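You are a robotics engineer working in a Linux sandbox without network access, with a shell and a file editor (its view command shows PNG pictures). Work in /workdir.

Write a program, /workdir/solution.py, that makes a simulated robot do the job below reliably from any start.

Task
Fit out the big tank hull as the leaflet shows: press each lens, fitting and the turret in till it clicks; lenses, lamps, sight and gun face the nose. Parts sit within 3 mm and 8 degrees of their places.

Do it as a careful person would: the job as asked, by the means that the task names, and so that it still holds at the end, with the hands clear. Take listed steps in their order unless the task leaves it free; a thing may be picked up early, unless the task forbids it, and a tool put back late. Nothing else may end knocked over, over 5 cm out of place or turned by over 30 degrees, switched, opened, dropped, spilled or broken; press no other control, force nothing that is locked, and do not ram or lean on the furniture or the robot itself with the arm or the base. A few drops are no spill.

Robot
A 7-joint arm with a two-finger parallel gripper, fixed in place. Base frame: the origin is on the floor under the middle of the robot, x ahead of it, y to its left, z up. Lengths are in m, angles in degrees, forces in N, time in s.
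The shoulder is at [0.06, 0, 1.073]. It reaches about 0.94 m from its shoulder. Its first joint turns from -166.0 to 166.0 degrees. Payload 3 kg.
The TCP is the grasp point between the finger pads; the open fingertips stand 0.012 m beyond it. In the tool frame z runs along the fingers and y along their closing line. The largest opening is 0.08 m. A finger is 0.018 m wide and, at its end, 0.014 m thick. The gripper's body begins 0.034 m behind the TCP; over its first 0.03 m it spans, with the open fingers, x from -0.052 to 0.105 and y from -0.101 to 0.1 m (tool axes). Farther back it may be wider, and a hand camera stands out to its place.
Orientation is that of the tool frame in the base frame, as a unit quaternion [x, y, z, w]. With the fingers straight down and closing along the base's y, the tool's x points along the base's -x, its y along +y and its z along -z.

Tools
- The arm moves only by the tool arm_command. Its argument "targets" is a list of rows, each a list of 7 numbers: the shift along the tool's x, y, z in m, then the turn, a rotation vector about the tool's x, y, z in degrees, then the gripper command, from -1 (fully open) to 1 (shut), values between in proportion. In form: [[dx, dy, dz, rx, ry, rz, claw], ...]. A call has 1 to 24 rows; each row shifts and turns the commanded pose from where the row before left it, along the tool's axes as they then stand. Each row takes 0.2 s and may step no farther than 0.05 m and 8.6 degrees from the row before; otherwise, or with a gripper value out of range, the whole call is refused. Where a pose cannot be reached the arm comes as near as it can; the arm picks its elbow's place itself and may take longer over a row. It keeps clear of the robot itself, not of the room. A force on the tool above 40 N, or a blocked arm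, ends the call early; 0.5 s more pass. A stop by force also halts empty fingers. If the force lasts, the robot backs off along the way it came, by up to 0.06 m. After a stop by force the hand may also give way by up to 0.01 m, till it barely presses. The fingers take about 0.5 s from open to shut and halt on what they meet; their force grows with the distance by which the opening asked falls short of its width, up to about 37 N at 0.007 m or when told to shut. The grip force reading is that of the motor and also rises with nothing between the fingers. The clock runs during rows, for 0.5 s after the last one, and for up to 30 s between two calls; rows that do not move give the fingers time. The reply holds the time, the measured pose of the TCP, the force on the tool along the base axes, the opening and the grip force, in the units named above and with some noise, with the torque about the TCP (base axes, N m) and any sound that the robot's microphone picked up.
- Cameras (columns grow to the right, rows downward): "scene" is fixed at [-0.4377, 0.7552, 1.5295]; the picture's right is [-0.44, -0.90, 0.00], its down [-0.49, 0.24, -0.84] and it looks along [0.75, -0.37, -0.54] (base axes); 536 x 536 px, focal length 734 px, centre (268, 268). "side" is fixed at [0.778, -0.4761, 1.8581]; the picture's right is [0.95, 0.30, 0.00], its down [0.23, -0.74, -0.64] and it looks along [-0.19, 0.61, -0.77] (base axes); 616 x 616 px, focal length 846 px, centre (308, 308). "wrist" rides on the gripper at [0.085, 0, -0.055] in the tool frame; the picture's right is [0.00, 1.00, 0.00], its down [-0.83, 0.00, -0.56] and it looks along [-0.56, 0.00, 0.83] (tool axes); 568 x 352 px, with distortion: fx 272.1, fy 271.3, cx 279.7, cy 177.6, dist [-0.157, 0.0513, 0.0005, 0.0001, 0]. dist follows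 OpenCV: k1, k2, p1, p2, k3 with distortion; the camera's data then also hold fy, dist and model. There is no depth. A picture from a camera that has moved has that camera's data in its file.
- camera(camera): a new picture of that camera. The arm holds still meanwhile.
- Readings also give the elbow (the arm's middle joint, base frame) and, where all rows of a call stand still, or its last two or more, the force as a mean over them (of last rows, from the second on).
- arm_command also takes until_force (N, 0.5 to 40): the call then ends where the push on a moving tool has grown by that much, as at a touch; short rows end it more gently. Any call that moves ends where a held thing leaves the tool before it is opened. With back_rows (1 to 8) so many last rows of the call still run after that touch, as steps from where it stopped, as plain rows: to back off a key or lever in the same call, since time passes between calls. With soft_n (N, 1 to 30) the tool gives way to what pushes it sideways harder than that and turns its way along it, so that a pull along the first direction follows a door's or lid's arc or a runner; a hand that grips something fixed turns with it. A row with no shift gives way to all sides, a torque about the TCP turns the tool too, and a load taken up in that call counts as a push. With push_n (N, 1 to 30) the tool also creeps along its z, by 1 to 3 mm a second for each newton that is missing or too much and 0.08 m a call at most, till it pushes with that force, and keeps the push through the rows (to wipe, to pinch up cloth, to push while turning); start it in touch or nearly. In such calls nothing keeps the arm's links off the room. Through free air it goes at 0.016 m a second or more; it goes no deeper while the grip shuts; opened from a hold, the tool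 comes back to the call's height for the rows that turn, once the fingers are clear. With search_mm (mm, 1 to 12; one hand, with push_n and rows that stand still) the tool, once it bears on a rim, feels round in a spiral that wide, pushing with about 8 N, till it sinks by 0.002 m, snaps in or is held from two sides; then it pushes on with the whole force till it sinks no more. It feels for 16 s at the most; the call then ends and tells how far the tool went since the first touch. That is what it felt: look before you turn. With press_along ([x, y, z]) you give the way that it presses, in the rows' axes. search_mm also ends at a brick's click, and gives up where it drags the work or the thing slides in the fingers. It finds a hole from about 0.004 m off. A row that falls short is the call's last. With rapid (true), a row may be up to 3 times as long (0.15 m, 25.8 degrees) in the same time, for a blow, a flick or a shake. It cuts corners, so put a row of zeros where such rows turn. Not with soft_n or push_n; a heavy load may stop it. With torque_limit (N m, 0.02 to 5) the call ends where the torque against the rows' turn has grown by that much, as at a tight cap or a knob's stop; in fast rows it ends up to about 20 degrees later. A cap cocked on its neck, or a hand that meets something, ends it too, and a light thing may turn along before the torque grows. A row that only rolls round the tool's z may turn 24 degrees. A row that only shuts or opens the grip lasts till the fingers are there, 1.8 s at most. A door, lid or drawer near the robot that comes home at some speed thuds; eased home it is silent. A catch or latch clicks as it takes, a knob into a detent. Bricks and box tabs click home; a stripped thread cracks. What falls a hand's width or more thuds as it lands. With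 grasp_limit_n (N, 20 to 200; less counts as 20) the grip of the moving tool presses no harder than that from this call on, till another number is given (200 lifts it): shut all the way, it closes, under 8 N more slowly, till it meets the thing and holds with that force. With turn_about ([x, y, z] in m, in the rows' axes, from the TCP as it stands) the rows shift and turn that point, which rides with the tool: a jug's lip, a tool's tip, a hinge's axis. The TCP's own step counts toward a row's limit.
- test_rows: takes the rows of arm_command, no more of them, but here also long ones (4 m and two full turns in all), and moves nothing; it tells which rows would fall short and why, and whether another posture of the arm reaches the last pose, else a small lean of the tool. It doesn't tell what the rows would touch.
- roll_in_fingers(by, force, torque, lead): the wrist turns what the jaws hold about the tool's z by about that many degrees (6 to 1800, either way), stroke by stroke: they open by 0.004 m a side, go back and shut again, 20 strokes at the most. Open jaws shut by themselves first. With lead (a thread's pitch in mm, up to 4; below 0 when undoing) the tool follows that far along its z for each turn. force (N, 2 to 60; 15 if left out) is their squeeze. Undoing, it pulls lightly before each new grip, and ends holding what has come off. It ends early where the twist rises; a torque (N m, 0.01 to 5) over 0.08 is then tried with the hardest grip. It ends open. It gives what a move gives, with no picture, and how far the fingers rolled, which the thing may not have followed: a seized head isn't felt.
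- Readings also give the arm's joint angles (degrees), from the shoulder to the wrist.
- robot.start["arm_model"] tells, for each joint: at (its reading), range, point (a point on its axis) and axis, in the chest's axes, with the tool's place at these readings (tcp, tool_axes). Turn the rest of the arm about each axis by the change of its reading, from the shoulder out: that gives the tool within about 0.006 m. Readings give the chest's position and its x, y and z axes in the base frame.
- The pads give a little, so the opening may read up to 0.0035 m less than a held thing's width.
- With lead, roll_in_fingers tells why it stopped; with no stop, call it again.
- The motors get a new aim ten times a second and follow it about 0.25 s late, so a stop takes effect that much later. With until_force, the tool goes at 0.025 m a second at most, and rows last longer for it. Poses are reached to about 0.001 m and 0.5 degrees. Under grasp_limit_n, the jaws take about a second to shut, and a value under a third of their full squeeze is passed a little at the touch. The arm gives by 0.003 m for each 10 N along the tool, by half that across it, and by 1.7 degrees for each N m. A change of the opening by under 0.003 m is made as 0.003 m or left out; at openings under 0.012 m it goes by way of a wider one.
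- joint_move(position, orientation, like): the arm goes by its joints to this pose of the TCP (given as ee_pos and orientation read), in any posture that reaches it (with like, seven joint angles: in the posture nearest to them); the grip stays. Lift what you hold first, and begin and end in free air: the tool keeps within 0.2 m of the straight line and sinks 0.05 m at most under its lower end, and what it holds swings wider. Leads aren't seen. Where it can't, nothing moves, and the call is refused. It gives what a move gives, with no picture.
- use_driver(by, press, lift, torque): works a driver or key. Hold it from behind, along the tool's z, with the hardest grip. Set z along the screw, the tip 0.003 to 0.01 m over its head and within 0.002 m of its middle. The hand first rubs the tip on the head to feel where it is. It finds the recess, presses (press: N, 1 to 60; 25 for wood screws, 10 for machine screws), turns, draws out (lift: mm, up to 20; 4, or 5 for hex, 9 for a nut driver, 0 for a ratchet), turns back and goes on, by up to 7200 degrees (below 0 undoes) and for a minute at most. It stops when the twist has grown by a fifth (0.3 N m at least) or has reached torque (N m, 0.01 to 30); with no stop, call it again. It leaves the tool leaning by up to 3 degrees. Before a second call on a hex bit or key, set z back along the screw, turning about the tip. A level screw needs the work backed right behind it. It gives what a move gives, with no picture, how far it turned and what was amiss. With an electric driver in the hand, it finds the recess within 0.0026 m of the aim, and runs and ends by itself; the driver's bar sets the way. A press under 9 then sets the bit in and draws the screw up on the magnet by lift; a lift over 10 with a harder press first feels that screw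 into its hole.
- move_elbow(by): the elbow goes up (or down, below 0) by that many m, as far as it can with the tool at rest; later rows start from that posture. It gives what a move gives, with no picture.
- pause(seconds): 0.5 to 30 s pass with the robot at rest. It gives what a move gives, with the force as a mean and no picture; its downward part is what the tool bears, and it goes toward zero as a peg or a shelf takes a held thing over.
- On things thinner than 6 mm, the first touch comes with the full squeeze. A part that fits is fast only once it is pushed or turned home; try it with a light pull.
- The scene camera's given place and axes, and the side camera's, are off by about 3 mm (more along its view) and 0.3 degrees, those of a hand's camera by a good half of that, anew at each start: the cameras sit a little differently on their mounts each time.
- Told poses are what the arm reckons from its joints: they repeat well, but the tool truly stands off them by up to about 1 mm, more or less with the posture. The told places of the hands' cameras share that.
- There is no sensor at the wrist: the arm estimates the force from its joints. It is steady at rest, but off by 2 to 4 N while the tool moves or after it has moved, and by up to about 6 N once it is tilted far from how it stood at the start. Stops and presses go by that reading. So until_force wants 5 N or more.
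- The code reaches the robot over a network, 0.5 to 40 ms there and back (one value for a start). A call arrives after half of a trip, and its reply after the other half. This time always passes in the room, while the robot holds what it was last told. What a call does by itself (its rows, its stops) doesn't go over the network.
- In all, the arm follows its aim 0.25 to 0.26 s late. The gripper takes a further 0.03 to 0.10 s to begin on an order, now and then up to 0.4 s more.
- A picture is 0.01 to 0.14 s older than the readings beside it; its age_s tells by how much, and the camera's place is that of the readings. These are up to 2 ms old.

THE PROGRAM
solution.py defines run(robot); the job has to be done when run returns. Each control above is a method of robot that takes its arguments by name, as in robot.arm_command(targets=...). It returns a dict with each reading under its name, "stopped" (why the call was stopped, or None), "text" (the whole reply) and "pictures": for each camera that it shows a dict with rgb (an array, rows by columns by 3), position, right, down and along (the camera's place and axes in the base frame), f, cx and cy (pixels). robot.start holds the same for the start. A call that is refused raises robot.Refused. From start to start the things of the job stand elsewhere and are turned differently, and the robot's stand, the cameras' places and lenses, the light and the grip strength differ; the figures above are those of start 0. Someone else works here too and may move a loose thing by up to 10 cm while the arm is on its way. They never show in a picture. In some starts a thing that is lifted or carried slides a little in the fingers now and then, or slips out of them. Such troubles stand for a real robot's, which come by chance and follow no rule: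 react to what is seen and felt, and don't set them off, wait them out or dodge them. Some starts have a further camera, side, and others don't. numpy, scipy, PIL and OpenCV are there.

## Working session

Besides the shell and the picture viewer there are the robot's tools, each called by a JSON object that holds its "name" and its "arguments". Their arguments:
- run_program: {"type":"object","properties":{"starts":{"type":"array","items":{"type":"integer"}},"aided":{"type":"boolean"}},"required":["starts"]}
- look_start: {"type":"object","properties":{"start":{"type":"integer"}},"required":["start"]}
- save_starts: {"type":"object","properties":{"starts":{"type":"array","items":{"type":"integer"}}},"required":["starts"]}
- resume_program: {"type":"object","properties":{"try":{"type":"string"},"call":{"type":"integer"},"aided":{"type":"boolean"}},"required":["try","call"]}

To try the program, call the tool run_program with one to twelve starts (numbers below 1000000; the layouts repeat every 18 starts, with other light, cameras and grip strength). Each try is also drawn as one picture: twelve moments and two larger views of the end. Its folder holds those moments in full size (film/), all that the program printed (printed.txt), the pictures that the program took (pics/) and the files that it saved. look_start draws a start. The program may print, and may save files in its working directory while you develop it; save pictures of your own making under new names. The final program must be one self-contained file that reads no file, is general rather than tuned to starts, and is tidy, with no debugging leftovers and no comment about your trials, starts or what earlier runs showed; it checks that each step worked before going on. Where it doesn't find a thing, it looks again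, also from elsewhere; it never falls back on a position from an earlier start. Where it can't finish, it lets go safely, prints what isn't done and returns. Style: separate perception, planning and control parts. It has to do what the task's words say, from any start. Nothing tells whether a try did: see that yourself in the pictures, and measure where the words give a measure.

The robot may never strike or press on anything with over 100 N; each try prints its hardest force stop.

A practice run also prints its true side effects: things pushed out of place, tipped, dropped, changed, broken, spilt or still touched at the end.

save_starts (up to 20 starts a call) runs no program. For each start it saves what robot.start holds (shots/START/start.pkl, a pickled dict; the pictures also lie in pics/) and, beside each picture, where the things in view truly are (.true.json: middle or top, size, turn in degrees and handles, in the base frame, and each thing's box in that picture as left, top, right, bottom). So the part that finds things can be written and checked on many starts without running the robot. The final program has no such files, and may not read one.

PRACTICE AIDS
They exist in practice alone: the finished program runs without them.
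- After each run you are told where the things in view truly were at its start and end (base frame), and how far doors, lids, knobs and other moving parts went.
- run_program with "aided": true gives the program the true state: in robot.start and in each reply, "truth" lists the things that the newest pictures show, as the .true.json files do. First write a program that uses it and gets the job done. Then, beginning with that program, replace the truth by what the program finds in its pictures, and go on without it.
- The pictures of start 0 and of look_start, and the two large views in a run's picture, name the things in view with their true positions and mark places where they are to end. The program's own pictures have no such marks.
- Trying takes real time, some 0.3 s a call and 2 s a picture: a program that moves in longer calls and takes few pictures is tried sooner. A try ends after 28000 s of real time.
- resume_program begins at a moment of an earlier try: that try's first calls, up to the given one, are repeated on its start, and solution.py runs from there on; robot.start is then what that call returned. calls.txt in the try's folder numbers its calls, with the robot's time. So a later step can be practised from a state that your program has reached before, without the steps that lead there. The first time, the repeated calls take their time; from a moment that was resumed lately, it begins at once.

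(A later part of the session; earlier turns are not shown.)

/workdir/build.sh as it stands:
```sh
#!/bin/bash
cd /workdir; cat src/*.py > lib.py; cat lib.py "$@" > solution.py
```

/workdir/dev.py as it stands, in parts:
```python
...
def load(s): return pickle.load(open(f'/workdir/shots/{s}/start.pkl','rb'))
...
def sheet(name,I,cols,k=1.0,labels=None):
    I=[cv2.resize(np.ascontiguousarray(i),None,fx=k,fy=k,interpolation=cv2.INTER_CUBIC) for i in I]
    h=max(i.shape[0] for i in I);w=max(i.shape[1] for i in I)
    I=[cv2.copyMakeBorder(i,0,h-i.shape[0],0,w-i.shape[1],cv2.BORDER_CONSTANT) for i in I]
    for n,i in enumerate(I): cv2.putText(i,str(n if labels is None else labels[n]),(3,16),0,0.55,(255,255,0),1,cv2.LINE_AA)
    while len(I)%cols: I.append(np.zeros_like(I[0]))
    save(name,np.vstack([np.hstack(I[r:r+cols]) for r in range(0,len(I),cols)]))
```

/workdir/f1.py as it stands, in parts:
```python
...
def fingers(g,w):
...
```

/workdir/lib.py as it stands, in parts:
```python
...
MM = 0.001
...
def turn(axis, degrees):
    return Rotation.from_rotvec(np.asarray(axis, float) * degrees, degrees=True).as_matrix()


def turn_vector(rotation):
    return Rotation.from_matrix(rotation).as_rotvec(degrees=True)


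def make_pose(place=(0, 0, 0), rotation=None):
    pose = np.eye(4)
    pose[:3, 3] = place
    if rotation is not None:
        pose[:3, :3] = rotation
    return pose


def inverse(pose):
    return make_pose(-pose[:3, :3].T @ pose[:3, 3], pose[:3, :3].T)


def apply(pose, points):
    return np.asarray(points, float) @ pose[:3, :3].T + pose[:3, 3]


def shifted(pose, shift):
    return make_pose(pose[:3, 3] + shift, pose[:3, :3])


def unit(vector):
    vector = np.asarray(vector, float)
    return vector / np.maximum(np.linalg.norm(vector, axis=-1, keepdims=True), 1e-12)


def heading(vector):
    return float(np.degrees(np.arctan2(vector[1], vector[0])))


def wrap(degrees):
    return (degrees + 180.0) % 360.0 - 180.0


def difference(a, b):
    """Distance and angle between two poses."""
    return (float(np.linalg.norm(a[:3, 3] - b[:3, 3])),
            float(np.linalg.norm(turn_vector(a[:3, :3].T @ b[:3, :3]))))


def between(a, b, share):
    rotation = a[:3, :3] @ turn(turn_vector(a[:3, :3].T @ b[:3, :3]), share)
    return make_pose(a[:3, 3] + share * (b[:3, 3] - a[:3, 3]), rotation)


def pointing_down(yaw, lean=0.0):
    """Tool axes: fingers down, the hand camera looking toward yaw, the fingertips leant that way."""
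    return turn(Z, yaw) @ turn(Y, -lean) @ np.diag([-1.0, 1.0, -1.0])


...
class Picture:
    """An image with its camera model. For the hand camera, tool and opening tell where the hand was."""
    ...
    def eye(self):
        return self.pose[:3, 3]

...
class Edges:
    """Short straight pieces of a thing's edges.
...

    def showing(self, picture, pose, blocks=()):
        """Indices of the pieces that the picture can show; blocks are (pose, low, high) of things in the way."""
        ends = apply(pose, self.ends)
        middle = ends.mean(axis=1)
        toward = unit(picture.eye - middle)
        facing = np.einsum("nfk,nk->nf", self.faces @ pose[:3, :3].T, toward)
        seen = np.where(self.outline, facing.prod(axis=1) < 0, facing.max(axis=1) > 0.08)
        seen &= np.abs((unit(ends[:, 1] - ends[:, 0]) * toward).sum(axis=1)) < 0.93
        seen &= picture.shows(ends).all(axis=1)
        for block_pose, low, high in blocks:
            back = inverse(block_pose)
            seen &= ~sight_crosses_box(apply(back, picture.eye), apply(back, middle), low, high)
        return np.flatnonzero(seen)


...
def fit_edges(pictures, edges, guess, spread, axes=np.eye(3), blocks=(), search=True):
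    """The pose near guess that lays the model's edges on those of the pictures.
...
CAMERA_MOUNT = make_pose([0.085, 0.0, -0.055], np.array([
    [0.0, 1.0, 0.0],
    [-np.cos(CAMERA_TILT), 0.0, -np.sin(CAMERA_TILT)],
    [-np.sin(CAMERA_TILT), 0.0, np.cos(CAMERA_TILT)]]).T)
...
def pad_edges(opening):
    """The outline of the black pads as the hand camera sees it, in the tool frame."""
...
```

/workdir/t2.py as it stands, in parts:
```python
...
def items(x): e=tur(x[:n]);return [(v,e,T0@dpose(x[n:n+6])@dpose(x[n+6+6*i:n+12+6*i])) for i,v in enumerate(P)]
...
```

```bash
cd /workdir && cat > src/60_arm.py <<'EOF'


# ======================================================================== control

class Stopped(Exception):
    """A move through free air ended early."""


class Arm:
    """The robot's arm, gripper and cameras."""

    ROW_SHIFT, ROW_TURN, ROWS = 0.045, 8.0, 24

    def __init__(self, robot):
        self.robot = robot
        self.reach = Reach(robot.start)
        self.sounds = []
        self._read(robot.start)
        self.claw = self._claw_for(self.opening)
        self.mount = locate_hand_camera(robot.start["pictures"]["wrist"], self.opening)

    @staticmethod
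    def _claw_for(opening):
        return float(np.clip(1.0 - opening / 0.04, -1.0, 1.0))

    def _read(self, reply):
        self.tool = make_pose(reply["ee_pos"], Rotation.from_quat(reply["orientation"]).as_matrix())
        self.force = np.array(reply["contact_force"], float)
        self.opening = float(reply["opening"])
        self.joints = np.array(reply["joint angles"], float)
        self.stopped = reply.get("stopped")
        if reply.get("heard"):
            self.sounds.append(str(reply["heard"]))

    def follow(self, poses, step=ROW_SHIFT, **options):
        """Go through the poses on straight lines; tells whether the arm got through without a stop."""
        rows, last = [], self.tool
        for goal in poses:
            distance, angle = difference(last, goal)
            count = max(1, int(np.ceil(max(distance / step, angle / self.ROW_TURN))))
            points = [between(last, goal, i / count) for i in range(count + 1)]
            for a, b in zip(points, points[1:]):
                change = inverse(a) @ b
                rows.append([*map(float, change[:3, 3]), *map(float, turn_vector(change[:3, :3])), self.claw])
            last = goal
        for first in range(0, len(rows), self.ROWS):
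            self._read(self.robot.arm_command(targets=rows[first:first + self.ROWS], **options))
            if self.stopped:
                return False
        return True

    def move(self, *poses, step=ROW_SHIFT):
        if not self.follow(poses, step):
            raise Stopped(self.stopped)

    def travel(self, goal, height):
        """Up to the height, across and down to the goal."""
        self.move(*route(self.reach, self.tool, goal, height))

    def set_opening(self, opening):
        self.claw = self._claw_for(opening)
        self._read(self.robot.arm_command(targets=[[0, 0, 0, 0, 0, 0, self.claw]]))

    def look(self):
        data = self.robot.camera(camera="wrist")["pictures"]["wrist"]
        return Picture(data, self.tool @ self.mount, self.tool, self.opening)

    def fixed_views(self):
        names = [name for name in self.robot.start["pictures"] if name != "wrist"]
        return [Picture(self.robot.camera(camera=name)["pictures"][name]) for name in names]
EOF
cat > src/50_plan.py <<'EOF'


# ======================================================================== planning

class Reach:
    """What the arm can reach with its elbow up, from the lengths of its links."""

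    def __init__(self, start):
        model = start["arm_model"]
        points, tcp = np.array(model["point"]), np.array(model["tcp"])
        self.shoulder = points[0] + start["chest position"]
        self.upper_arm = np.linalg.norm(points[3] - points[0])
        self.forearm = np.linalg.norm(points[5] - points[3])
        self.hand = float((tcp - points[5]) @ model["axis"][6])
        self.offset = float(np.linalg.norm(np.cross(tcp - points[5], model["axis"][6])))
        self.roll_range = model["range"][6]

    def bearing(self, point):
        return heading(point - self.shoulder)

    def radius(self, point):
        return float(np.linalg.norm((point - self.shoulder)[:2]))

    def roll(self, tool):
        """The angle of the last joint at this tool pose."""
        middle = np.mean(self.roll_range)
        return wrap(self.bearing(tool[:3, 3]) - tool_yaw(tool) - middle) + middle

    def posture(self, tool):
        """How much of the arm's length is to spare, and the angle between forearm and fingers."""
        along = tool[:3, 2]
        wrist = tool[:3, 3] - self.hand * along - self.shoulder
        wrist -= self.offset * unit(wrist - (wrist @ along) * along)
        span = np.linalg.norm(wrist)
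        cosine = (self.forearm ** 2 + span ** 2 - self.upper_arm ** 2) / (2 * self.forearm * span)
        forearm = turn(unit(np.cross(Z, wrist)), np.degrees(np.arccos(np.clip(cosine, -1, 1)))) @ unit(wrist)
        outward = np.sign(np.cross(along, forearm) @ np.cross(wrist, Z))
        return self.upper_arm + self.forearm - span, outward * np.degrees(np.arccos(np.clip(forearm @ along, -1, 1)))


def tool_yaw(tool):
    """Where the hand camera would look, were the tool set upright by the shortest way."""
    x, y = tool[:3, 0], tool[:3, 1]
    return heading([y[1] - x[0], -y[0] - x[1]])


def route(reach, start, goal, height):
    """Poses from start to goal that cross at the height and turn the way that the last joint allows."""
    up, over = (shifted(pose, Z * max(0.0, height - pose[2, 3])) for pose in (start, goal))
    swing = wrap(reach.bearing(goal[:3, 3]) - reach.bearing(start[:3, 3]))
    twist = swing + reach.roll(start) - reach.roll(goal)
    foot = make_pose(reach.shoulder)
    unswung = foot @ make_pose(rotation=turn(Z, -swing)) @ inverse(foot) @ over
    unswung[:3, :3] = turn(Z, swing - twist) @ unswung[:3, :3]
    count = int(np.ceil(max(abs(swing) / 4.0, abs(twist) / 7.5, 1)))
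    poses = [up]
    for share in np.arange(1, count + 1) / count:
        pose = foot @ make_pose(rotation=turn(Z, share * swing)) @ inverse(foot) @ between(up, unswung, share)
        poses.append(make_pose(pose[:3, 3], turn(Z, share * (twist - swing)) @ pose[:3, :3]))
    return poses + [goal]
EOF
cat >> src/30_kit.py <<'EOF'


def locate_hand_camera(data, opening):
    """The hand camera's true pose in the tool frame, from where it sees the finger pads."""
    pads, to_camera = pad_edges(opening), inverse(CAMERA_MOUNT)
    seen = Edges().join(pads, to_camera)
    fit = fit_edges([Picture(data, np.eye(4))], seen, np.eye(4), [MM, MM, 2 * MM, 0.17, 0.17, 0.17])
    return CAMERA_MOUNT @ inverse(fit.pose)
EOF
python - <<'EOF'
s=open('/workdir/src/20_edges.py').read()
s=s.replace('''    def showing(self, picture''','''    def join(self, other, pose):
        """Add another model's pieces, set at the pose."""
        self.ends = np.concatenate([self.ends, apply(pose, other.ends)])
        self.faces = np.concatenate([self.faces, other.faces @ pose[:3, :3].T])
        self.bright = np.concatenate([self.bright, other.bright @ pose[:3, :3].T])
        self.outline = np.concatenate([self.outline, other.outline])
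        return self

    def showing(self, picture''')
open('/workdir/src/20_edges.py','w').write(s)
EOF
cat > x4.py <<'EOF'
import pickle
np.set_printoptions(suppress=True,precision=2,linewidth=200)
def view(a,target,h,yaw=None):
    yaw=a.reach.bearing(target) if yaw is None else yaw
    R=pointing_down(yaw);d=turn(Z,yaw)@X
    return make_pose(np.array([*target[:2],.7415])+Z*(h-.055)-d*(h*np.tan(np.radians(24))-.085),R)
def run(robot):
    a=Arm(robot);out=[];T={}
    def pic(tag):
        o=robot.camera(camera='wrist');d=o['pictures']['wrist']
        for x in o['truth']: T[(x['name'],tuple(np.round(x['centre'][:2],2)))]=x
        out.append((tag,{k:v for k,v in d.items()},a.tool@a.mount,a.tool,a.opening))
        print(tag,a.joints,np.round(a.reach.posture(a.tool),3),round(a.reach.roll(a.tool)))
    h=np.array([x for x in robot.start['truth'] if 'hull' in x['name']][0]['centre'])
    a.travel(view(a,h,.31),1.0);pic('survey')
    a.travel(view(a,h,.22),.9);pic('hull')
    L=list(T.values())
    for t in [x for x in L if 'tray' in x['name']][:2]:
        c=np.array(t['centre'])
        if a.reach.radius(c)>.8: continue
        a.travel(view(a,c,.25,t['yaw']+90),.9);pic('tray')
        for s in (-1,1):
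            g=view(a,c+s*.06*(turn(Z,t['yaw'])@Y),.165,t['yaw']+90)
            if a.reach.posture(g)[0]>.01: a.travel(g,.85);pic('near')
    pickle.dump((out,list(T.values())),open('data.pkl','wb'))
EOF
./build.sh x4.py && python -c "
from lib import *
import dev
d=dev.load(8);r=Reach(d);T=make_pose(d['ee_pos'],Rotation.from_quat(d['orientation']).as_matrix());print(vars(r),r.posture(T),r.roll(T),d['joint angles'])
for y in (0,50,170,-100): print(tool_yaw(make_pose(rotation=pointing_down(y,20))),tool_yaw(make_pose(rotation=turn(X,20)@pointing_down(y,0))))
G=make_pose([.6,-.1,.8],pointing_down(170,10))
for p in route(r,T,G,.9)[::4]: print(p[:3,3].round(2),round(r.roll(p)),np.round(r.posture(p),2))
print(difference(route(r,T,G,.9)[-2],G))
"
```

```text
{'shoulder': array([ 5.9900e-02, -1.0000e-04,  1.0729e+00]), 'upper_arm': np.float64(0.3266171612147776), 'forearm': np.float64(0.3927073847026562), 'hand': 0.20702648, 'offset': 0.08800224055728807, 'roll_range': [-209.0, 119.0]} (np.float64(0.30512411946166573), np.float64(64.83000001832671)) 82.20140022156352 [75.8, -9.9, 6.2, 137.1, 1.4, 52.7, 81.1]
-0.0 -0.0
50.0 50.0
170.0 170.0
-100.0 -100.0
[0.12 0.47 1.02] 82 [ 0.31 64.83]
[0.25 0.44 1.  ] 38 [ 0.31 60.24]
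[0.37 0.39 0.98] -5 [ 0.31 54.68]
[0.47 0.3  0.96] -49 [ 0.3 52.2]
[0.55 0.18 0.94] -93 [ 0.28 55.16]
[0.59 0.05 0.92] -137 [ 0.24 61.02]
[ 0.6 -0.1  0.9] -180 [ 0.22 64.62]
(0.09999999999999998, 5.524724749110154e-15)
```

{"name": "run_program", "arguments": {"starts": [18,19,20,21,22,23,24,25,26,27,28,33], "aided": true}}

```text
start 18: the program ran to its end; ended at 9 s after 10 calls; force stops 0; side effects: none; picture: runs/012_start18/film.png
truly, at the start (base frame, m): big tank hull middle [0.57, 0.363, 0.769], turned -37.0 degrees; foil lens block middle [0.358, 0.473, 0.752], turned -61.0 degrees; foil lens block middle [0.647, 0.147, 0.752], turned -51.0 degrees; model headlamp middle [0.326, 0.541, 0.753], turned -73.0 degrees; model headlamp middle [0.69, 0.105, 0.753], turned -35.0 degrees; big stowage locker middle [0.43, 0.507, 0.752], turned -62.0 degrees; big stowage locker middle [0.693, 0.2, 0.752], turned -49.0 degrees; engine grille middle [0.394, 0.584, 0.752], turned -70.0 degrees; engine grille middle [0.751, 0.248, 0.752], turned -41.0 degrees; model fuel drum middle [0.505, 0.548, 0.756], turned -59.0 degrees; model fuel drum middle [0.8, 0.295, 0.756], turned -50.0 degrees; big gun turret middle [0.822, 0.16, 0.767], turned -45.0 degrees; foil gun sight middle [0.734, 0.057, 0.753], turned -50.0 degrees; round cupola middle [0.471, 0.621, 0.751], turned -65.0 degrees; blue kitting tray middle [0.415, 0.55, 0.747], turned -65.0 degrees
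truly, at the end (base frame, m): big tank hull middle [0.57, 0.363, 0.769], turned -37.0 degrees; foil lens block middle [0.358, 0.473, 0.752], turned -61.0 degrees; foil lens block middle [0.647, 0.147, 0.752], turned -51.0 degrees; model headlamp middle [0.326, 0.541, 0.753], turned -73.0 degrees; model headlamp middle [0.69, 0.105, 0.753], turned -35.0 degrees; big stowage locker middle [0.43, 0.507, 0.752], turned -62.0 degrees; big stowage locker middle [0.693, 0.2, 0.752], turned -49.0 degrees; engine grille middle [0.394, 0.584, 0.752], turned -70.0 degrees; engine grille middle [0.751, 0.248, 0.752], turned -41.0 degrees; model fuel drum middle [0.505, 0.548, 0.756], turned -59.0 degrees; model fuel drum middle [0.8, 0.295, 0.756], turned -50.0 degrees; big gun turret middle [0.822, 0.16, 0.767], turned -45.0 degrees; foil gun sight middle [0.734, 0.057, 0.753], turned -50.0 degrees; round cupola middle [0.471, 0.621, 0.751], turned -65.0 degrees; blue kitting tray middle [0.415, 0.55, 0.747], turned -65.0 degrees; leaflet middle [0.794, 0.554, 0.883], turned -46.0 degrees
survey [ 42.    8.9  -6.8 118.7   1.5  52.6  -1.2] [ 0.22 64.66] 0
hull [ 41.   23.1  -5.8 112.9   3.   44.2  -1.4] [ 0.19 56.23] 0
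tray [ 60.9  22.8  -2.6 108.    1.2  49.2  32.4] [ 0.17 61.33] 33
near [ 61.3  28.9  -1.7 113.2   1.2  37.8  33.9] [ 0.19 49.89] 35
near [55.3 44.6 -1.6 85.1  1.9 50.4 28. ] [ 0.09 62.43] 29

start 19: the program ran to its end; ended at 17 s after 16 calls; force stops 0; side effects: none; picture: runs/012_start19/film.png
truly, at the start (base frame, m): big tank hull middle [0.606, 0.281, 0.769], turned 131.0 degrees; foil lens block middle [0.457, 0.378, 0.752], turned -45.0 degrees; foil lens block middle [0.647, 0.105, 0.752], turned -48.0 degrees; model headlamp middle [0.408, 0.434, 0.753], turned -57.0 degrees; model headlamp middle [0.691, 0.065, 0.753], turned -32.0 degrees; big stowage locker middle [0.517, 0.431, 0.752], turned -46.0 degrees; big stowage locker middle [0.69, 0.161, 0.752], turned -46.0 degrees; engine grille middle [0.461, 0.495, 0.752], turned -54.0 degrees; engine grille middle [0.746, 0.211, 0.752], turned -38.0 degrees; model fuel drum middle [0.578, 0.491, 0.756], turned -43.0 degrees; model fuel drum middle [0.792, 0.26, 0.756], turned -47.0 degrees; big gun turret middle [0.82, 0.127, 0.767], turned -42.0 degrees; foil gun sight middle [0.738, 0.02, 0.753], turned -47.0 degrees; round cupola middle [0.525, 0.551, 0.751], turned -49.0 degrees; blue kitting tray middle [0.765, 0.14, 0.747], turned -42.0 degrees; blue kitting tray middle [0.491, 0.468, 0.747], turned -49.0 degrees
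truly, at the end (base frame, m): big tank hull middle [0.606, 0.281, 0.769], turned 131.0 degrees; foil lens block middle [0.457, 0.378, 0.752], turned -45.0 degrees; foil lens block middle [0.647, 0.105, 0.752], turned -48.0 degrees; model headlamp middle [0.408, 0.434, 0.753], turned -57.0 degrees; model headlamp middle [0.691, 0.065, 0.753], turned -32.0 degrees; big stowage locker middle [0.517, 0.431, 0.752], turned -46.0 degrees; big stowage locker middle [0.69, 0.161, 0.752], turned -46.0 degrees; engine grille middle [0.461, 0.495, 0.752], turned -54.0 degrees; engine grille middle [0.746, 0.211, 0.752], turned -38.0 degrees; model fuel drum middle [0.578, 0.491, 0.756], turned -43.0 degrees; model fuel drum middle [0.792, 0.26, 0.756], turned -47.0 degrees; big gun turret middle [0.808, 0.181, 0.767], turned -43.0 degrees; foil gun sight middle [0.738, 0.02, 0.753], turned -47.0 degrees; round cupola middle [0.525, 0.551, 0.751], turned -49.0 degrees; blue kitting tray middle [0.765, 0.14, 0.747], turned -42.0 degrees; leaflet middle [0.871, 0.426, 0.883], turned -43.0 degrees
survey [ 25.3   7.    2.1 121.2  -0.6  51.8   0.4] [ 0.23 63.91] 0
hull [ 25.   21.1   2.2 116.1  -1.   42.8   0.5] [ 0.21 54.79] 0
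tray [ 37.7  20.   10.5 112.6  -4.5  47.9  10.1] [ 0.19 59.82] 7
near [ 38.1  25.8   9.7 119.1  -6.7  35.7  11.3] [ 0.22 47.7 ] 7
near [39.9 43.2  8.4 88.1 -7.9 49.2 10.2] [ 0.1  61.06] 6
tray [  5.8  34.4   5.   89.3  -3.3  56.3 -36.2] [ 0.1  68.29] -38
near [  6.4  38.5   2.7  96.1  -2.3  45.4 -37.9] [ 0.13 57.43] -39
near [ 12.5  58.2   3.2  60.4  -3.1  61.4 -32.3] [ 0.03 73.42] -34

start 20: the program ran to its end; ended at 10 s after 10 calls; force stops 0; side effects: none; picture: runs/012_start20/film.png
truly, at the start (base frame, m): big tank hull middle [0.26, 0.604, 0.769], turned 10.0 degrees; foil lens block middle [0.07, 0.523, 0.752], turned 5.0 degrees; foil lens block middle [0.46, 0.489, 0.752], turned 0.0 degrees; model headlamp middle [-0.005, 0.521, 0.753], turned -7.0 degrees; model headlamp middle [0.52, 0.495, 0.753], turned 16.0 degrees; big stowage locker middle [0.069, 0.603, 0.752], turned 4.0 degrees; big stowage locker middle [0.448, 0.558, 0.752], turned 2.0 degrees; engine grille middle [-0.016, 0.601, 0.752], turned -4.0 degrees; engine grille middle [0.449, 0.634, 0.752], turned 10.0 degrees; model fuel drum middle [0.062, 0.688, 0.756], turned 7.0 degrees; model fuel drum middle [0.444, 0.701, 0.756], turned 1.0 degrees; big gun turret middle [0.562, 0.632, 0.767], turned 6.0 degrees; foil gun sight middle [0.585, 0.498, 0.753], turned 1.0 degrees; round cupola middle [-0.018, 0.686, 0.751], turned 1.0 degrees; blue kitting tray middle [0.024, 0.607, 0.747], turned 1.0 degrees
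truly, at the end (base frame, m): big tank hull middle [0.26, 0.604, 0.769], turned 10.0 degrees; foil lens block middle [0.07, 0.523, 0.752], turned 5.0 degrees; foil lens block middle [0.46, 0.489, 0.752], turned 0.0 degrees; model headlamp middle [-0.005, 0.521, 0.753], turned -7.0 degrees; model headlamp middle [0.52, 0.495, 0.753], turned 16.0 degrees; big stowage locker middle [0.069, 0.603, 0.752], turned 4.0 degrees; big stowage locker middle [0.448, 0.558, 0.752], turned 2.0 degrees; engine grille middle [-0.016, 0.601, 0.752], turned -4.0 degrees; engine grille middle [0.449, 0.634, 0.752], turned 10.0 degrees; model fuel drum middle [0.062, 0.688, 0.756], turned 7.0 degrees; model fuel drum middle [0.444, 0.701, 0.756], turned 1.0 degrees; big gun turret middle [0.562, 0.632, 0.767], turned 6.0 degrees; foil gun sight middle [0.585, 0.498, 0.753], turned 1.0 degrees; round cupola middle [-0.018, 0.686, 0.751], turned 1.0 degrees; blue kitting tray middle [0.024, 0.607, 0.747], turned 1.0 degrees; leaflet middle [0.234, 0.857, 0.883], turned 2.0 degrees
survey [ 61.9  10.8  10.2 116.2  -2.3  53.3   1.5] [ 0.21 65.39] 0
hull [ 64.4  24.7   7.7 110.5  -4.5  45.2   2.9] [ 0.18 57.13] 0
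tray [ 75.1  16.1  19.  119.6  -7.2  45.2   7.4] [ 0.22 56.91] 2
near [ 77.9  22.7  15.3 125.  -10.9  33.7  10.4] [ 0.25 45.39] 3
near [ 80.4  39.3  14.5  96.4 -12.5  45.8   9.4] [ 0.13 57.22] 2

start 21: the program ran to its end; ended at 17 s after 16 calls; force stops 0; side effects: none; picture: runs/012_start21/film.png
truly, at the start (base frame, m): big tank hull middle [0.609, 0.222, 0.769], turned -47.0 degrees; foil lens block middle [0.364, 0.304, 0.752], turned -40.0 degrees; foil lens block middle [0.663, 0.001, 0.752], turned -43.0 degrees; model headlamp middle [0.31, 0.356, 0.753], turned -52.0 degrees; model headlamp middle [0.711, -0.035, 0.753], turned -27.0 degrees; big stowage locker middle [0.42, 0.361, 0.752], turned -41.0 degrees; big stowage locker middle [0.702, 0.06, 0.752], turned -41.0 degrees; engine grille middle [0.359, 0.42, 0.752], turned -49.0 degrees; engine grille middle [0.753, 0.115, 0.752], turned -33.0 degrees; model fuel drum middle [0.475, 0.425, 0.756], turned -38.0 degrees; model fuel drum middle [0.796, 0.168, 0.756], turned -42.0 degrees; big gun turret middle [0.835, 0.037, 0.767], turned -37.0 degrees; foil gun sight middle [0.762, -0.077, 0.753], turned -42.0 degrees; round cupola middle [0.418, 0.481, 0.751], turned -44.0 degrees; blue kitting tray middle [0.391, 0.396, 0.747], turned -44.0 degrees; leaflet middle [0.773, 0.438, 0.883], turned -42.0 degrees
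truly, at the end (base frame, m): big tank hull middle [0.609, 0.222, 0.769], turned -47.0 degrees; foil lens block middle [0.364, 0.304, 0.752], turned -40.0 degrees; foil lens block middle [0.663, 0.001, 0.752], turned -43.0 degrees; model headlamp middle [0.31, 0.356, 0.753], turned -52.0 degrees; model headlamp middle [0.711, -0.035, 0.753], turned -27.0 degrees; big stowage locker middle [0.42, 0.361, 0.752], turned -41.0 degrees; big stowage locker middle [0.702, 0.06, 0.752], turned -41.0 degrees; engine grille middle [0.359, 0.42, 0.752], turned -49.0 degrees; engine grille middle [0.753, 0.115, 0.752], turned -33.0 degrees; model fuel drum middle [0.475, 0.425, 0.756], turned -38.0 degrees; model fuel drum middle [0.796, 0.168, 0.756], turned -42.0 degrees; big gun turret middle [0.835, 0.037, 0.767], turned -37.0 degrees; foil gun sight middle [0.762, -0.077, 0.753], turned -42.0 degrees; round cupola middle [0.418, 0.481, 0.751], turned -44.0 degrees; blue kitting tray middle [0.779, 0.046, 0.747], turned -37.0 degrees; leaflet middle [0.773, 0.438, 0.883], turned -42.0 degrees
survey [ 32.    3.8 -10.2 125.5   0.8  51.   -0.8] [ 0.25 63.11] 0
hull [ 30.8  18.2  -8.8 120.9   4.1  41.   -2.4] [ 0.23 52.98] 0
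tray [ 45.2   1.6   5.1 138.6   0.   39.7   4.1] [ 0.31 51.77] 4
near [ 45.   10.5   5.2 143.8  -1.7  25.8   5.9] [ 0.34 37.84] 5
near [ 47.9  25.5   1.7 118.9  -1.7  35.7   4.6] [ 0.22 47.97] 3
tray [  7.6  35.1  -7.   88.4   5.1  56.8 -53.7] [ 0.1 68.9] -51
near [  6.   40.1  -6.3  93.6   5.4  46.2 -55.9] [ 0.12 58.15] -53
near [ 10.6  56.3  -4.7  63.9   4.6  60.5 -46.9] [ 0.04 72.51] -45

start 22: the program ran to its end; ended at 17 s after 14 calls; force stops 0; side effects: none; picture: runs/012_start22/film.png
truly, at the start (base frame, m): big tank hull middle [0.663, 0.305, 0.769], turned 124.0 degrees; foil lens block middle [0.452, 0.383, 0.752], turned -53.0 degrees; foil lens block middle [0.718, 0.12, 0.752], turned -46.0 degrees; model headlamp middle [0.411, 0.446, 0.753], turned -65.0 degrees; model headlamp middle [0.764, 0.081, 0.753], turned -30.0 degrees; big stowage locker middle [0.519, 0.427, 0.752], turned -54.0 degrees; big stowage locker middle [0.76, 0.177, 0.752], turned -44.0 degrees; engine grille middle [0.472, 0.498, 0.752], turned -62.0 degrees; engine grille middle [0.814, 0.229, 0.752], turned -36.0 degrees; model fuel drum middle [0.587, 0.477, 0.756], turned -51.0 degrees; model fuel drum middle [0.859, 0.28, 0.756], turned -45.0 degrees; big gun turret middle [0.891, 0.147, 0.767], turned -40.0 degrees; foil gun sight middle [0.812, 0.037, 0.753], turned -45.0 degrees; round cupola middle [0.543, 0.544, 0.751], turned -57.0 degrees
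truly, at the end (base frame, m): big tank hull middle [0.663, 0.305, 0.769], turned 124.0 degrees; foil lens block middle [0.452, 0.383, 0.752], turned -53.0 degrees; foil lens block middle [0.718, 0.12, 0.752], turned -46.0 degrees; model headlamp middle [0.411, 0.446, 0.753], turned -65.0 degrees; model headlamp middle [0.764, 0.081, 0.753], turned -30.0 degrees; big stowage locker middle [0.519, 0.427, 0.752], turned -54.0 degrees; big stowage locker middle [0.76, 0.177, 0.752], turned -44.0 degrees; engine grille middle [0.472, 0.498, 0.752], turned -62.0 degrees; engine grille middle [0.814, 0.229, 0.752], turned -36.0 degrees; model fuel drum middle [0.587, 0.477, 0.756], turned -51.0 degrees; model fuel drum middle [0.859, 0.28, 0.756], turned -45.0 degrees; big gun turret middle [0.891, 0.147, 0.767], turned -40.0 degrees; foil gun sight middle [0.812, 0.037, 0.753], turned -45.0 degrees; round cupola middle [0.543, 0.544, 0.751], turned -57.0 degrees; blue kitting tray middle [0.836, 0.159, 0.747], turned -40.0 degrees; leaflet middle [0.871, 0.485, 0.883], turned -43.0 degrees
survey [ 14.5  17.4  13.3 107.2  -4.8  55.9   3.1] [ 0.17 67.93] 0
hull [ 16.4  31.   11.8 100.6  -8.   49.2   5. ] [ 0.14 61.  ] 0
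tray [ 30.   21.3  18.6 111.9  -9.   48.2  20.5] [ 0.19 59.94] 15
near [ 31.3  27.1  16.7 117.8 -12.7  36.9  23.1] [ 0.21 48.39] 15
near [ 33.7  44.5  14.5  87.  -13.3  50.2  19.9] [ 0.1  61.48] 13
tray [  2.7  50.9  12.6  62.  -10.1  68.  -35.1] [ 0.03 79.62] -39
near [  1.4  53.1  11.6  70.5 -11.2  57.4 -35.6] [ 0.05 68.97] -41

start 23: the program ran to its end; ended at 10 s after 10 calls; force stops 0; side effects: none; picture: runs/012_start23/film.png
truly, at the start (base frame, m): big tank hull middle [0.32, 0.624, 0.769], turned 5.0 degrees; foil lens block middle [0.162, 0.49, 0.752], turned 13.0 degrees; foil lens block middle [0.493, 0.509, 0.752], turned -13.0 degrees; model headlamp middle [0.088, 0.478, 0.753], turned 1.0 degrees; model headlamp middle [0.553, 0.502, 0.753], turned 3.0 degrees; big stowage locker middle [0.149, 0.569, 0.752], turned 12.0 degrees; big stowage locker middle [0.496, 0.579, 0.752], turned -11.0 degrees; engine grille middle [0.066, 0.555, 0.752], turned 4.0 degrees; engine grille middle [0.513, 0.653, 0.752], turned -3.0 degrees; model fuel drum middle [0.131, 0.652, 0.756], turned 15.0 degrees; model fuel drum middle [0.522, 0.72, 0.756], turned -12.0 degrees; big gun turret middle [0.622, 0.627, 0.767], turned -7.0 degrees; foil gun sight middle [0.617, 0.492, 0.753], turned -12.0 degrees; round cupola middle [0.052, 0.639, 0.751], turned 9.0 degrees; blue kitting tray middle [0.104, 0.567, 0.747], turned 9.0 degrees
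truly, at the end (base frame, m): big tank hull middle [0.32, 0.624, 0.769], turned 5.0 degrees; foil lens block middle [0.162, 0.49, 0.752], turned 13.0 degrees; foil lens block middle [0.493, 0.509, 0.752], turned -13.0 degrees; model headlamp middle [0.088, 0.478, 0.753], turned 1.0 degrees; model headlamp middle [0.553, 0.502, 0.753], turned 3.0 degrees; big stowage locker middle [0.149, 0.569, 0.752], turned 12.0 degrees; big stowage locker middle [0.496, 0.579, 0.752], turned -11.0 degrees; engine grille middle [0.066, 0.555, 0.752], turned 4.0 degrees; engine grille middle [0.513, 0.653, 0.752], turned -3.0 degrees; model fuel drum middle [0.131, 0.652, 0.756], turned 15.0 degrees; model fuel drum middle [0.522, 0.72, 0.756], turned -12.0 degrees; big gun turret middle [0.622, 0.627, 0.767], turned -7.0 degrees; foil gun sight middle [0.617, 0.492, 0.753], turned -12.0 degrees; round cupola middle [0.052, 0.639, 0.751], turned 9.0 degrees; blue kitting tray middle [0.104, 0.567, 0.747], turned 9.0 degrees; leaflet middle [0.296, 0.865, 0.883], turned 2.0 degrees
survey [ 37.7  19.8  32.5 107.  -12.6  56.8   8.1] [ 0.17 68.12] 0
hull [ 42.8  34.   28.1  99.8 -19.8  51.3  11.9] [ 0.14 61.34] 0
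tray [ 41.6  13.6  43.8 127.4 -13.7  43.1  -3.9] [ 0.26 54.16] -13
near [ 45.5  21.7  37.  132.3 -25.   32.7   2.6] [ 0.29 41.95] -15
near [ 56.5  37.6  33.  106.1 -28.1  44.4   5.8] [ 0.17 52.55] -12

start 24: the program ran to its end; ended at 18 s after 16 calls; force stops 0; side effects: none; picture: runs/012_start24/film.png
truly, at the start (base frame, m): big tank hull middle [0.635, -0.21, 0.769], turned -79.0 degrees; foil lens block middle [0.591, 0.0, 0.752], turned -80.0 degrees; foil lens block middle [0.522, -0.38, 0.752], turned -97.0 degrees; model headlamp middle [0.583, 0.075, 0.753], turned -92.0 degrees; model headlamp middle [0.521, -0.44, 0.753], turned -81.0 degrees; big stowage locker middle [0.67, 0.009, 0.752], turned -81.0 degrees; big stowage locker middle [0.592, -0.376, 0.752], turned -95.0 degrees; engine grille middle [0.662, 0.093, 0.752], turned -89.0 degrees; engine grille middle [0.667, -0.384, 0.752], turned -87.0 degrees; model fuel drum middle [0.754, 0.022, 0.756], turned -78.0 degrees; model fuel drum middle [0.735, -0.387, 0.756], turned -96.0 degrees; big gun turret middle [0.653, -0.496, 0.767], turned -91.0 degrees; foil gun sight middle [0.518, -0.505, 0.753], turned -96.0 degrees; round cupola middle [0.746, 0.102, 0.751], turned -84.0 degrees; blue kitting tray middle [0.671, 0.054, 0.747], turned -84.0 degrees
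truly, at the end (base frame, m): big tank hull middle [0.635, -0.21, 0.769], turned -79.0 degrees; foil lens block middle [0.591, 0.0, 0.752], turned -80.0 degrees; foil lens block middle [0.522, -0.38, 0.752], turned -97.0 degrees; model headlamp middle [0.583, 0.075, 0.753], turned -92.0 degrees; model headlamp middle [0.521, -0.44, 0.753], turned -81.0 degrees; big stowage locker middle [0.67, 0.009, 0.752], turned -81.0 degrees; big stowage locker middle [0.592, -0.376, 0.752], turned -95.0 degrees; engine grille middle [0.662, 0.093, 0.752], turned -89.0 degrees; engine grille middle [0.667, -0.384, 0.752], turned -87.0 degrees; model fuel drum middle [0.754, 0.022, 0.756], turned -78.0 degrees; model fuel drum middle [0.735, -0.387, 0.756], turned -96.0 degrees; big gun turret middle [0.653, -0.496, 0.767], turned -91.0 degrees; foil gun sight middle [0.518, -0.505, 0.753], turned -96.0 degrees; round cupola middle [0.746, 0.102, 0.751], turned -84.0 degrees; blue kitting tray middle [0.671, 0.054, 0.747], turned -84.0 degrees; leaflet middle [0.921, -0.186, 0.883], turned -90.0 degrees
survey [ -5.5   6.9 -14.8 121.8   2.   51.5  -1.5] [ 0.23 63.49] 0
hull [ -7.5  21.4 -13.1 116.1   7.4  43.4  -5.1] [ 0.21 55.2 ] 0
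tray [-28.9  35.  -13.2  89.1   8.9  57.  -43.5] [ 0.1  68.73] -38
near [-30.2  39.6 -12.   95.4  10.5  46.  -45.8] [ 0.12 57.51] -39
near [-29.1  59.2 -10.1  59.3   9.7  62.2 -37.8] [ 0.03 73.99] -34
tray [  9.   15.5  -4.1 119.    1.7  45.3  -2.3] [ 0.22 57.38] -1
near [  8.5  22.6  -3.5 124.    2.7  33.7  -3.1] [ 0.24 45.96] -1
near [ 7.9 39.2 -3.1 94.9  2.6 46.  -2.4] [ 0.12 58.14] -1

start 25: the program ran to its end; ended at 9 s after 10 calls; force stops 0; side effects: none; picture: runs/012_start25/film.png
truly, at the start (base frame, m): big tank hull middle [0.654, 0.384, 0.769], turned -51.0 degrees; foil lens block middle [0.454, 0.45, 0.752], turned -24.0 degrees; foil lens block middle [0.718, 0.153, 0.752], turned -52.0 degrees; model headlamp middle [0.388, 0.485, 0.753], turned -36.0 degrees; model headlamp middle [0.76, 0.109, 0.753], turned -36.0 degrees; big stowage locker middle [0.492, 0.52, 0.752], turned -25.0 degrees; big stowage locker middle [0.765, 0.205, 0.752], turned -50.0 degrees; engine grille middle [0.417, 0.56, 0.752], turned -33.0 degrees; engine grille middle [0.825, 0.251, 0.752], turned -42.0 degrees; model fuel drum middle [0.527, 0.598, 0.756], turned -22.0 degrees; model fuel drum middle [0.875, 0.297, 0.756], turned -51.0 degrees; big gun turret middle [0.893, 0.162, 0.767], turned -46.0 degrees; foil gun sight middle [0.803, 0.061, 0.753], turned -51.0 degrees; round cupola middle [0.457, 0.635, 0.751], turned -28.0 degrees; blue kitting tray middle [0.455, 0.546, 0.747], turned -28.0 degrees
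truly, at the end (base frame, m): big tank hull middle [0.654, 0.384, 0.769], turned -51.0 degrees; foil lens block middle [0.454, 0.45, 0.752], turned -24.0 degrees; foil lens block middle [0.718, 0.153, 0.752], turned -52.0 degrees; model headlamp middle [0.388, 0.485, 0.753], turned -36.0 degrees; model headlamp middle [0.76, 0.109, 0.753], turned -36.0 degrees; big stowage locker middle [0.492, 0.52, 0.752], turned -25.0 degrees; big stowage locker middle [0.765, 0.205, 0.752], turned -50.0 degrees; engine grille middle [0.417, 0.56, 0.752], turned -33.0 degrees; engine grille middle [0.825, 0.251, 0.752], turned -42.0 degrees; model fuel drum middle [0.527, 0.598, 0.756], turned -22.0 degrees; model fuel drum middle [0.875, 0.297, 0.756], turned -51.0 degrees; big gun turret middle [0.893, 0.162, 0.767], turned -46.0 degrees; foil gun sight middle [0.803, 0.061, 0.753], turned -51.0 degrees; round cupola middle [0.457, 0.635, 0.751], turned -28.0 degrees; blue kitting tray middle [0.455, 0.546, 0.747], turned -28.0 degrees; leaflet middle [0.824, 0.545, 0.883], turned -47.0 degrees
survey [37.7 22.3 -5.4 99.2  2.5 58.5 -1.5] [ 0.14 70.69] 0
hull [38.2 35.9 -6.4 91.8  4.7 52.5 -2.7] [ 0.11 64.53] 0
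tray [ 50.5  25.5   3.7 103.8  -2.3  50.8  -6.9] [ 0.16 62.77] -8
near [ 49.8  30.4   3.9 110.4  -2.8  39.1  -6.5] [ 0.18 51.23] -8
near [53.2 50.3  2.3 74.8 -2.3 55.1 -5.8] [ 0.06 67.19] -7

start 26: the program ran to its end; ended at 10 s after 10 calls; force stops 0; side effects: none; picture: runs/012_start26/film.png
truly, at the start (base frame, m): big tank hull middle [0.505, 0.32, 0.769], turned -50.0 degrees; foil lens block middle [0.275, 0.4, 0.752], turned -56.0 degrees; foil lens block middle [0.567, 0.146, 0.752], turned -61.0 degrees; model headlamp middle [0.238, 0.465, 0.753], turned -68.0 degrees; model headlamp middle [0.601, 0.097, 0.753], turned -45.0 degrees; big stowage locker middle [0.345, 0.441, 0.752], turned -57.0 degrees; big stowage locker middle [0.622, 0.19, 0.752], turned -59.0 degrees; engine grille middle [0.302, 0.514, 0.752], turned -65.0 degrees; engine grille middle [0.688, 0.226, 0.752], turned -51.0 degrees; model fuel drum middle [0.416, 0.488, 0.756], turned -54.0 degrees; model fuel drum middle [0.744, 0.264, 0.756], turned -60.0 degrees; big gun turret middle [0.741, 0.127, 0.767], turned -55.0 degrees; foil gun sight middle [0.636, 0.042, 0.753], turned -60.0 degrees; round cupola middle [0.375, 0.557, 0.751], turned -60.0 degrees
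truly, at the end (base frame, m): big tank hull middle [0.505, 0.32, 0.769], turned -50.0 degrees; foil lens block middle [0.275, 0.4, 0.752], turned -56.0 degrees; foil lens block middle [0.567, 0.146, 0.752], turned -61.0 degrees; model headlamp middle [0.238, 0.465, 0.753], turned -68.0 degrees; model headlamp middle [0.601, 0.097, 0.753], turned -45.0 degrees; big stowage locker middle [0.345, 0.441, 0.752], turned -57.0 degrees; big stowage locker middle [0.622, 0.19, 0.752], turned -59.0 degrees; engine grille middle [0.302, 0.514, 0.752], turned -65.0 degrees; engine grille middle [0.688, 0.226, 0.752], turned -51.0 degrees; model fuel drum middle [0.416, 0.488, 0.756], turned -54.0 degrees; model fuel drum middle [0.744, 0.264, 0.756], turned -60.0 degrees; big gun turret middle [0.741, 0.127, 0.767], turned -55.0 degrees; foil gun sight middle [0.636, 0.042, 0.753], turned -60.0 degrees; round cupola middle [0.375, 0.557, 0.751], turned -60.0 degrees; blue kitting tray middle [0.326, 0.482, 0.747], turned -60.0 degrees; leaflet middle [0.719, 0.5, 0.883], turned -42.0 degrees
survey [ 14.2  -3.7  21.4 134.6   1.7  48.7  -1.2] [ 0.29 60.88] 0
hull [ 15.2  12.7  20.5 129.9  -7.2  38.6   5.1] [ 0.27 50.5 ] 0
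tray [ 32.3   8.4  30.5 131.1  -6.6  41.8  37.1] [ 0.28 53.73] 32
near [ 35.5  17.7  26.9 135.3 -15.4  29.6  44.9] [ 0.3  40.69] 34
near [ 35.8  30.9  22.5 113.  -18.2  39.6  39.7] [ 0.2  49.99] 28

start 27: the program ran to its end; ended at 16 s after 14 calls; force stops 0; side effects: none; picture: runs/012_start27/film.png
truly, at the start (base frame, m): big tank hull middle [0.288, 0.658, 0.769], turned 11.0 degrees; foil lens block middle [0.096, 0.577, 0.752], turned 5.0 degrees; foil lens block middle [0.439, 0.546, 0.752], turned -12.0 degrees; model headlamp middle [0.021, 0.576, 0.753], turned -7.0 degrees; model headlamp middle [0.499, 0.54, 0.753], turned 4.0 degrees; big stowage locker middle [0.094, 0.657, 0.752], turned 4.0 degrees; big stowage locker middle [0.441, 0.616, 0.752], turned -10.0 degrees; engine grille middle [0.009, 0.656, 0.752], turned -4.0 degrees; engine grille middle [0.457, 0.69, 0.752], turned -2.0 degrees; model fuel drum middle [0.087, 0.742, 0.756], turned 7.0 degrees; model fuel drum middle [0.465, 0.757, 0.756], turned -11.0 degrees; big gun turret middle [0.567, 0.665, 0.767], turned -6.0 degrees; foil gun sight middle [0.563, 0.53, 0.753], turned -11.0 degrees; round cupola middle [0.007, 0.741, 0.751], turned 1.0 degrees; blue kitting tray middle [0.514, 0.644, 0.747], turned -6.0 degrees
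truly, at the end (base frame, m): big tank hull middle [0.288, 0.658, 0.769], turned 11.0 degrees; foil lens block middle [0.096, 0.577, 0.752], turned 5.0 degrees; foil lens block middle [0.439, 0.546, 0.752], turned -12.0 degrees; model headlamp middle [0.021, 0.576, 0.753], turned -7.0 degrees; model headlamp middle [0.499, 0.54, 0.753], turned 4.0 degrees; big stowage locker middle [0.094, 0.657, 0.752], turned 4.0 degrees; big stowage locker middle [0.441, 0.616, 0.752], turned -10.0 degrees; engine grille middle [0.009, 0.656, 0.752], turned -4.0 degrees; engine grille middle [0.457, 0.69, 0.752], turned -2.0 degrees; model fuel drum middle [0.087, 0.742, 0.756], turned 7.0 degrees; model fuel drum middle [0.465, 0.757, 0.756], turned -11.0 degrees; big gun turret middle [0.567, 0.665, 0.767], turned -6.0 degrees; foil gun sight middle [0.563, 0.53, 0.753], turned -11.0 degrees; round cupola middle [0.007, 0.741, 0.751], turned 1.0 degrees; blue kitting tray middle [0.514, 0.644, 0.747], turned -6.0 degrees; leaflet middle [0.293, 0.904, 0.883], turned 0.0 degrees
survey [ 60.6  20.6  11.5 102.2  -4.7  57.7   2.8] [ 0.15 69.63] 0
hull [61.8 34.4 10.6 94.9 -7.6 51.5  4.4] [ 0.12 63.25] 0
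tray [ 74.5  24.8  18.1 106.5  -9.8  50.2   6.4] [ 0.17 61.64] 0
near [ 74.9  30.   16.5 113.1 -13.1  38.7   8.9] [ 0.19 49.78] 0
near [ 79.7  49.3  15.3  78.6 -14.5  54.5   7.1] [ 0.07 65.54] 0
tray [ 47.7  49.5   9.7  64.1  -7.7  67.1 -27.1] [ 0.04 78.98] -30
near [ 46.5  50.9   9.3  74.3  -8.5  55.6 -26.5] [ 0.06 67.39] -31

start 28: the program ran to its end; ended at 8 s after 10 calls; force stops 0; side effects: none; picture: runs/012_start28/film.png
truly, at the start (base frame, m): big tank hull middle [0.669, 0.305, 0.769], turned 149.0 degrees; foil lens block middle [0.463, 0.387, 0.752], turned -35.0 degrees; foil lens block middle [0.7, 0.066, 0.752], turned -51.0 degrees; model headlamp middle [0.405, 0.434, 0.753], turned -47.0 degrees; model headlamp middle [0.742, 0.023, 0.753], turned -35.0 degrees; big stowage locker middle [0.513, 0.449, 0.752], turned -36.0 degrees; big stowage locker middle [0.746, 0.119, 0.752], turned -49.0 degrees; engine grille middle [0.447, 0.503, 0.752], turned -44.0 degrees; engine grille middle [0.804, 0.166, 0.752], turned -41.0 degrees; model fuel drum middle [0.563, 0.519, 0.756], turned -33.0 degrees; model fuel drum middle [0.854, 0.213, 0.756], turned -50.0 degrees; big gun turret middle [0.874, 0.078, 0.767], turned -45.0 degrees; foil gun sight middle [0.786, -0.025, 0.753], turned -50.0 degrees; round cupola middle [0.501, 0.569, 0.751], turned -39.0 degrees; blue kitting tray middle [0.481, 0.481, 0.747], turned -39.0 degrees
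truly, at the end (base frame, m): big tank hull middle [0.669, 0.305, 0.769], turned 149.0 degrees; foil lens block middle [0.463, 0.387, 0.752], turned -35.0 degrees; foil lens block middle [0.7, 0.066, 0.752], turned -51.0 degrees; model headlamp middle [0.405, 0.434, 0.753], turned -47.0 degrees; model headlamp middle [0.742, 0.023, 0.753], turned -35.0 degrees; big stowage locker middle [0.513, 0.449, 0.752], turned -36.0 degrees; big stowage locker middle [0.746, 0.119, 0.752], turned -49.0 degrees; engine grille middle [0.447, 0.503, 0.752], turned -44.0 degrees; engine grille middle [0.804, 0.166, 0.752], turned -41.0 degrees; model fuel drum middle [0.563, 0.519, 0.756], turned -33.0 degrees; model fuel drum middle [0.854, 0.213, 0.756], turned -50.0 degrees; big gun turret middle [0.874, 0.078, 0.767], turned -45.0 degrees; foil gun sight middle [0.786, -0.025, 0.753], turned -50.0 degrees; round cupola middle [0.501, 0.569, 0.751], turned -39.0 degrees; blue kitting tray middle [0.481, 0.481, 0.747], turned -39.0 degrees; leaflet middle [0.826, 0.472, 0.883], turned -45.0 degrees
survey [ 25.4  18.    1.3 105.8  -0.6  56.4   0.2] [ 0.16 68.43] 0
hull [25.4 31.2  1.4 99.2 -1.1 49.7  0.6] [ 0.14 61.85] 0
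tray [ 37.8  20.4  11.6 112.5  -5.3  47.3   1.4] [ 0.19 59.35] -2
near [ 37.9  26.1  10.6 118.4  -7.6  36.    2.5] [ 0.22 47.84] -3
near [41.4 44.   9.5 87.  -9.  49.8  3. ] [ 0.1  61.46] -2

start 33: the program ran to its end; ended at 15 s after 14 calls; force stops 0; side effects: none; picture: runs/012_start33/film.png
truly, at the start (base frame, m): big tank hull middle [0.616, 0.327, 0.769], turned 136.0 degrees; foil lens block middle [0.457, 0.421, 0.752], turned -20.0 degrees; foil lens block middle [0.665, 0.169, 0.752], turned -47.0 degrees; model headlamp middle [0.388, 0.451, 0.753], turned -32.0 degrees; model headlamp middle [0.711, 0.13, 0.753], turned -31.0 degrees; big stowage locker middle [0.489, 0.494, 0.752], turned -21.0 degrees; big stowage locker middle [0.707, 0.226, 0.752], turned -45.0 degrees; engine grille middle [0.412, 0.528, 0.752], turned -29.0 degrees; engine grille middle [0.762, 0.277, 0.752], turned -37.0 degrees; model fuel drum middle [0.519, 0.574, 0.756], turned -18.0 degrees; model fuel drum middle [0.808, 0.328, 0.756], turned -46.0 degrees; big gun turret middle [0.838, 0.195, 0.767], turned -41.0 degrees; foil gun sight middle [0.758, 0.086, 0.753], turned -46.0 degrees; round cupola middle [0.446, 0.606, 0.751], turned -24.0 degrees; blue kitting tray middle [0.45, 0.517, 0.747], turned -24.0 degrees
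truly, at the end (base frame, m): big tank hull middle [0.616, 0.327, 0.769], turned 136.0 degrees; foil lens block middle [0.457, 0.421, 0.752], turned -20.0 degrees; foil lens block middle [0.665, 0.169, 0.752], turned -47.0 degrees; model headlamp middle [0.388, 0.451, 0.753], turned -32.0 degrees; model headlamp middle [0.711, 0.13, 0.753], turned -31.0 degrees; big stowage locker middle [0.489, 0.494, 0.752], turned -21.0 degrees; big stowage locker middle [0.707, 0.226, 0.752], turned -45.0 degrees; engine grille middle [0.412, 0.528, 0.752], turned -29.0 degrees; engine grille middle [0.762, 0.277, 0.752], turned -37.0 degrees; model fuel drum middle [0.519, 0.574, 0.756], turned -18.0 degrees; model fuel drum middle [0.808, 0.328, 0.756], turned -46.0 degrees; big gun turret middle [0.838, 0.195, 0.767], turned -41.0 degrees; foil gun sight middle [0.758, 0.086, 0.753], turned -46.0 degrees; round cupola middle [0.446, 0.606, 0.751], turned -24.0 degrees; blue kitting tray middle [0.45, 0.517, 0.747], turned -24.0 degrees; leaflet middle [0.809, 0.57, 0.883], turned -45.0 degrees
survey [ 28.7  12.    1.8 114.4  -0.5  53.8   0.6] [ 0.2  65.84] 0
hull [ 28.7  25.8   2.  108.4  -1.2  46.    0.6] [ 0.17 58.03] 0
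tray [ 13.2  40.4   2.3  78.9  -1.8  60.8 -33.3] [ 0.07 72.74] -34
near [ 12.   43.7   2.3  86.8  -1.9  49.4 -34.1] [ 0.1 61.4] -35
tray [ 40.2  22.2  13.1 110.1  -6.7  48.5  -9.1] [ 0.18 60.38] -13
near [ 40.2  27.6  11.9 116.1  -9.3  37.4  -8.2] [ 0.21 49.11] -15
near [ 45.3  45.3  11.3  84.9 -10.3  50.8  -6. ] [ 0.09 62.21] -11
```

```bash
cd /workdir && cat > ds.py <<'EOF'
import dev,pickle,glob
from lib import *
np.set_printoptions(suppress=True,precision=2,linewidth=200)
ALL=pickle.load(open('/workdir/layouts.pkl','rb'))
KEY={'lens':'lens','lamp':'lamp','locker':'locker','grille':'grille','drum':'drum','turret':'turret','cupola':'cupola','sight':'sight','hull':'hull'}
def things(start):
    out=[]
    for x in ALL[start%18]:
        for k in KEY:
            if k in x['name']:
                P=make_pose([*x['centre'][:2],.7415 if k=='hull' else .7452],turn(Z,x['yaw']))
                if k=='turret': P=P@make_pose([0,.0475,0])
                if not any(k==n and np.linalg.norm(P[:3,3]-Q[:3,3])<.01 for n,Q in out): out.append((k,P))
    return out
def data(tags=None):
    for f in sorted(glob.glob('/workdir/runs/012_*/data.pkl')):
        s=int(f.split('start')[1].split('/')[0]);out,T=pickle.load(open(f,'rb'))
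        for i,(tag,d,cam,tool,w) in enumerate(out):
            if tags is None or tag in tags: yield s,i,tag,Picture(d,cam,tool,w)
EOF
python -c "
from ds import *
D=list(data());print(len(D))
pick=[x for x in D if x[0] in (22,33,24) and (x[2]=='survey' or x[1] in (2,3,5))]
dev.sheet('a',[x[3].rgb.astype(np.uint8) for x in pick],3,.85,['%d %s'%(x[0],x[2]) for x in pick])"
```

```text
75
```

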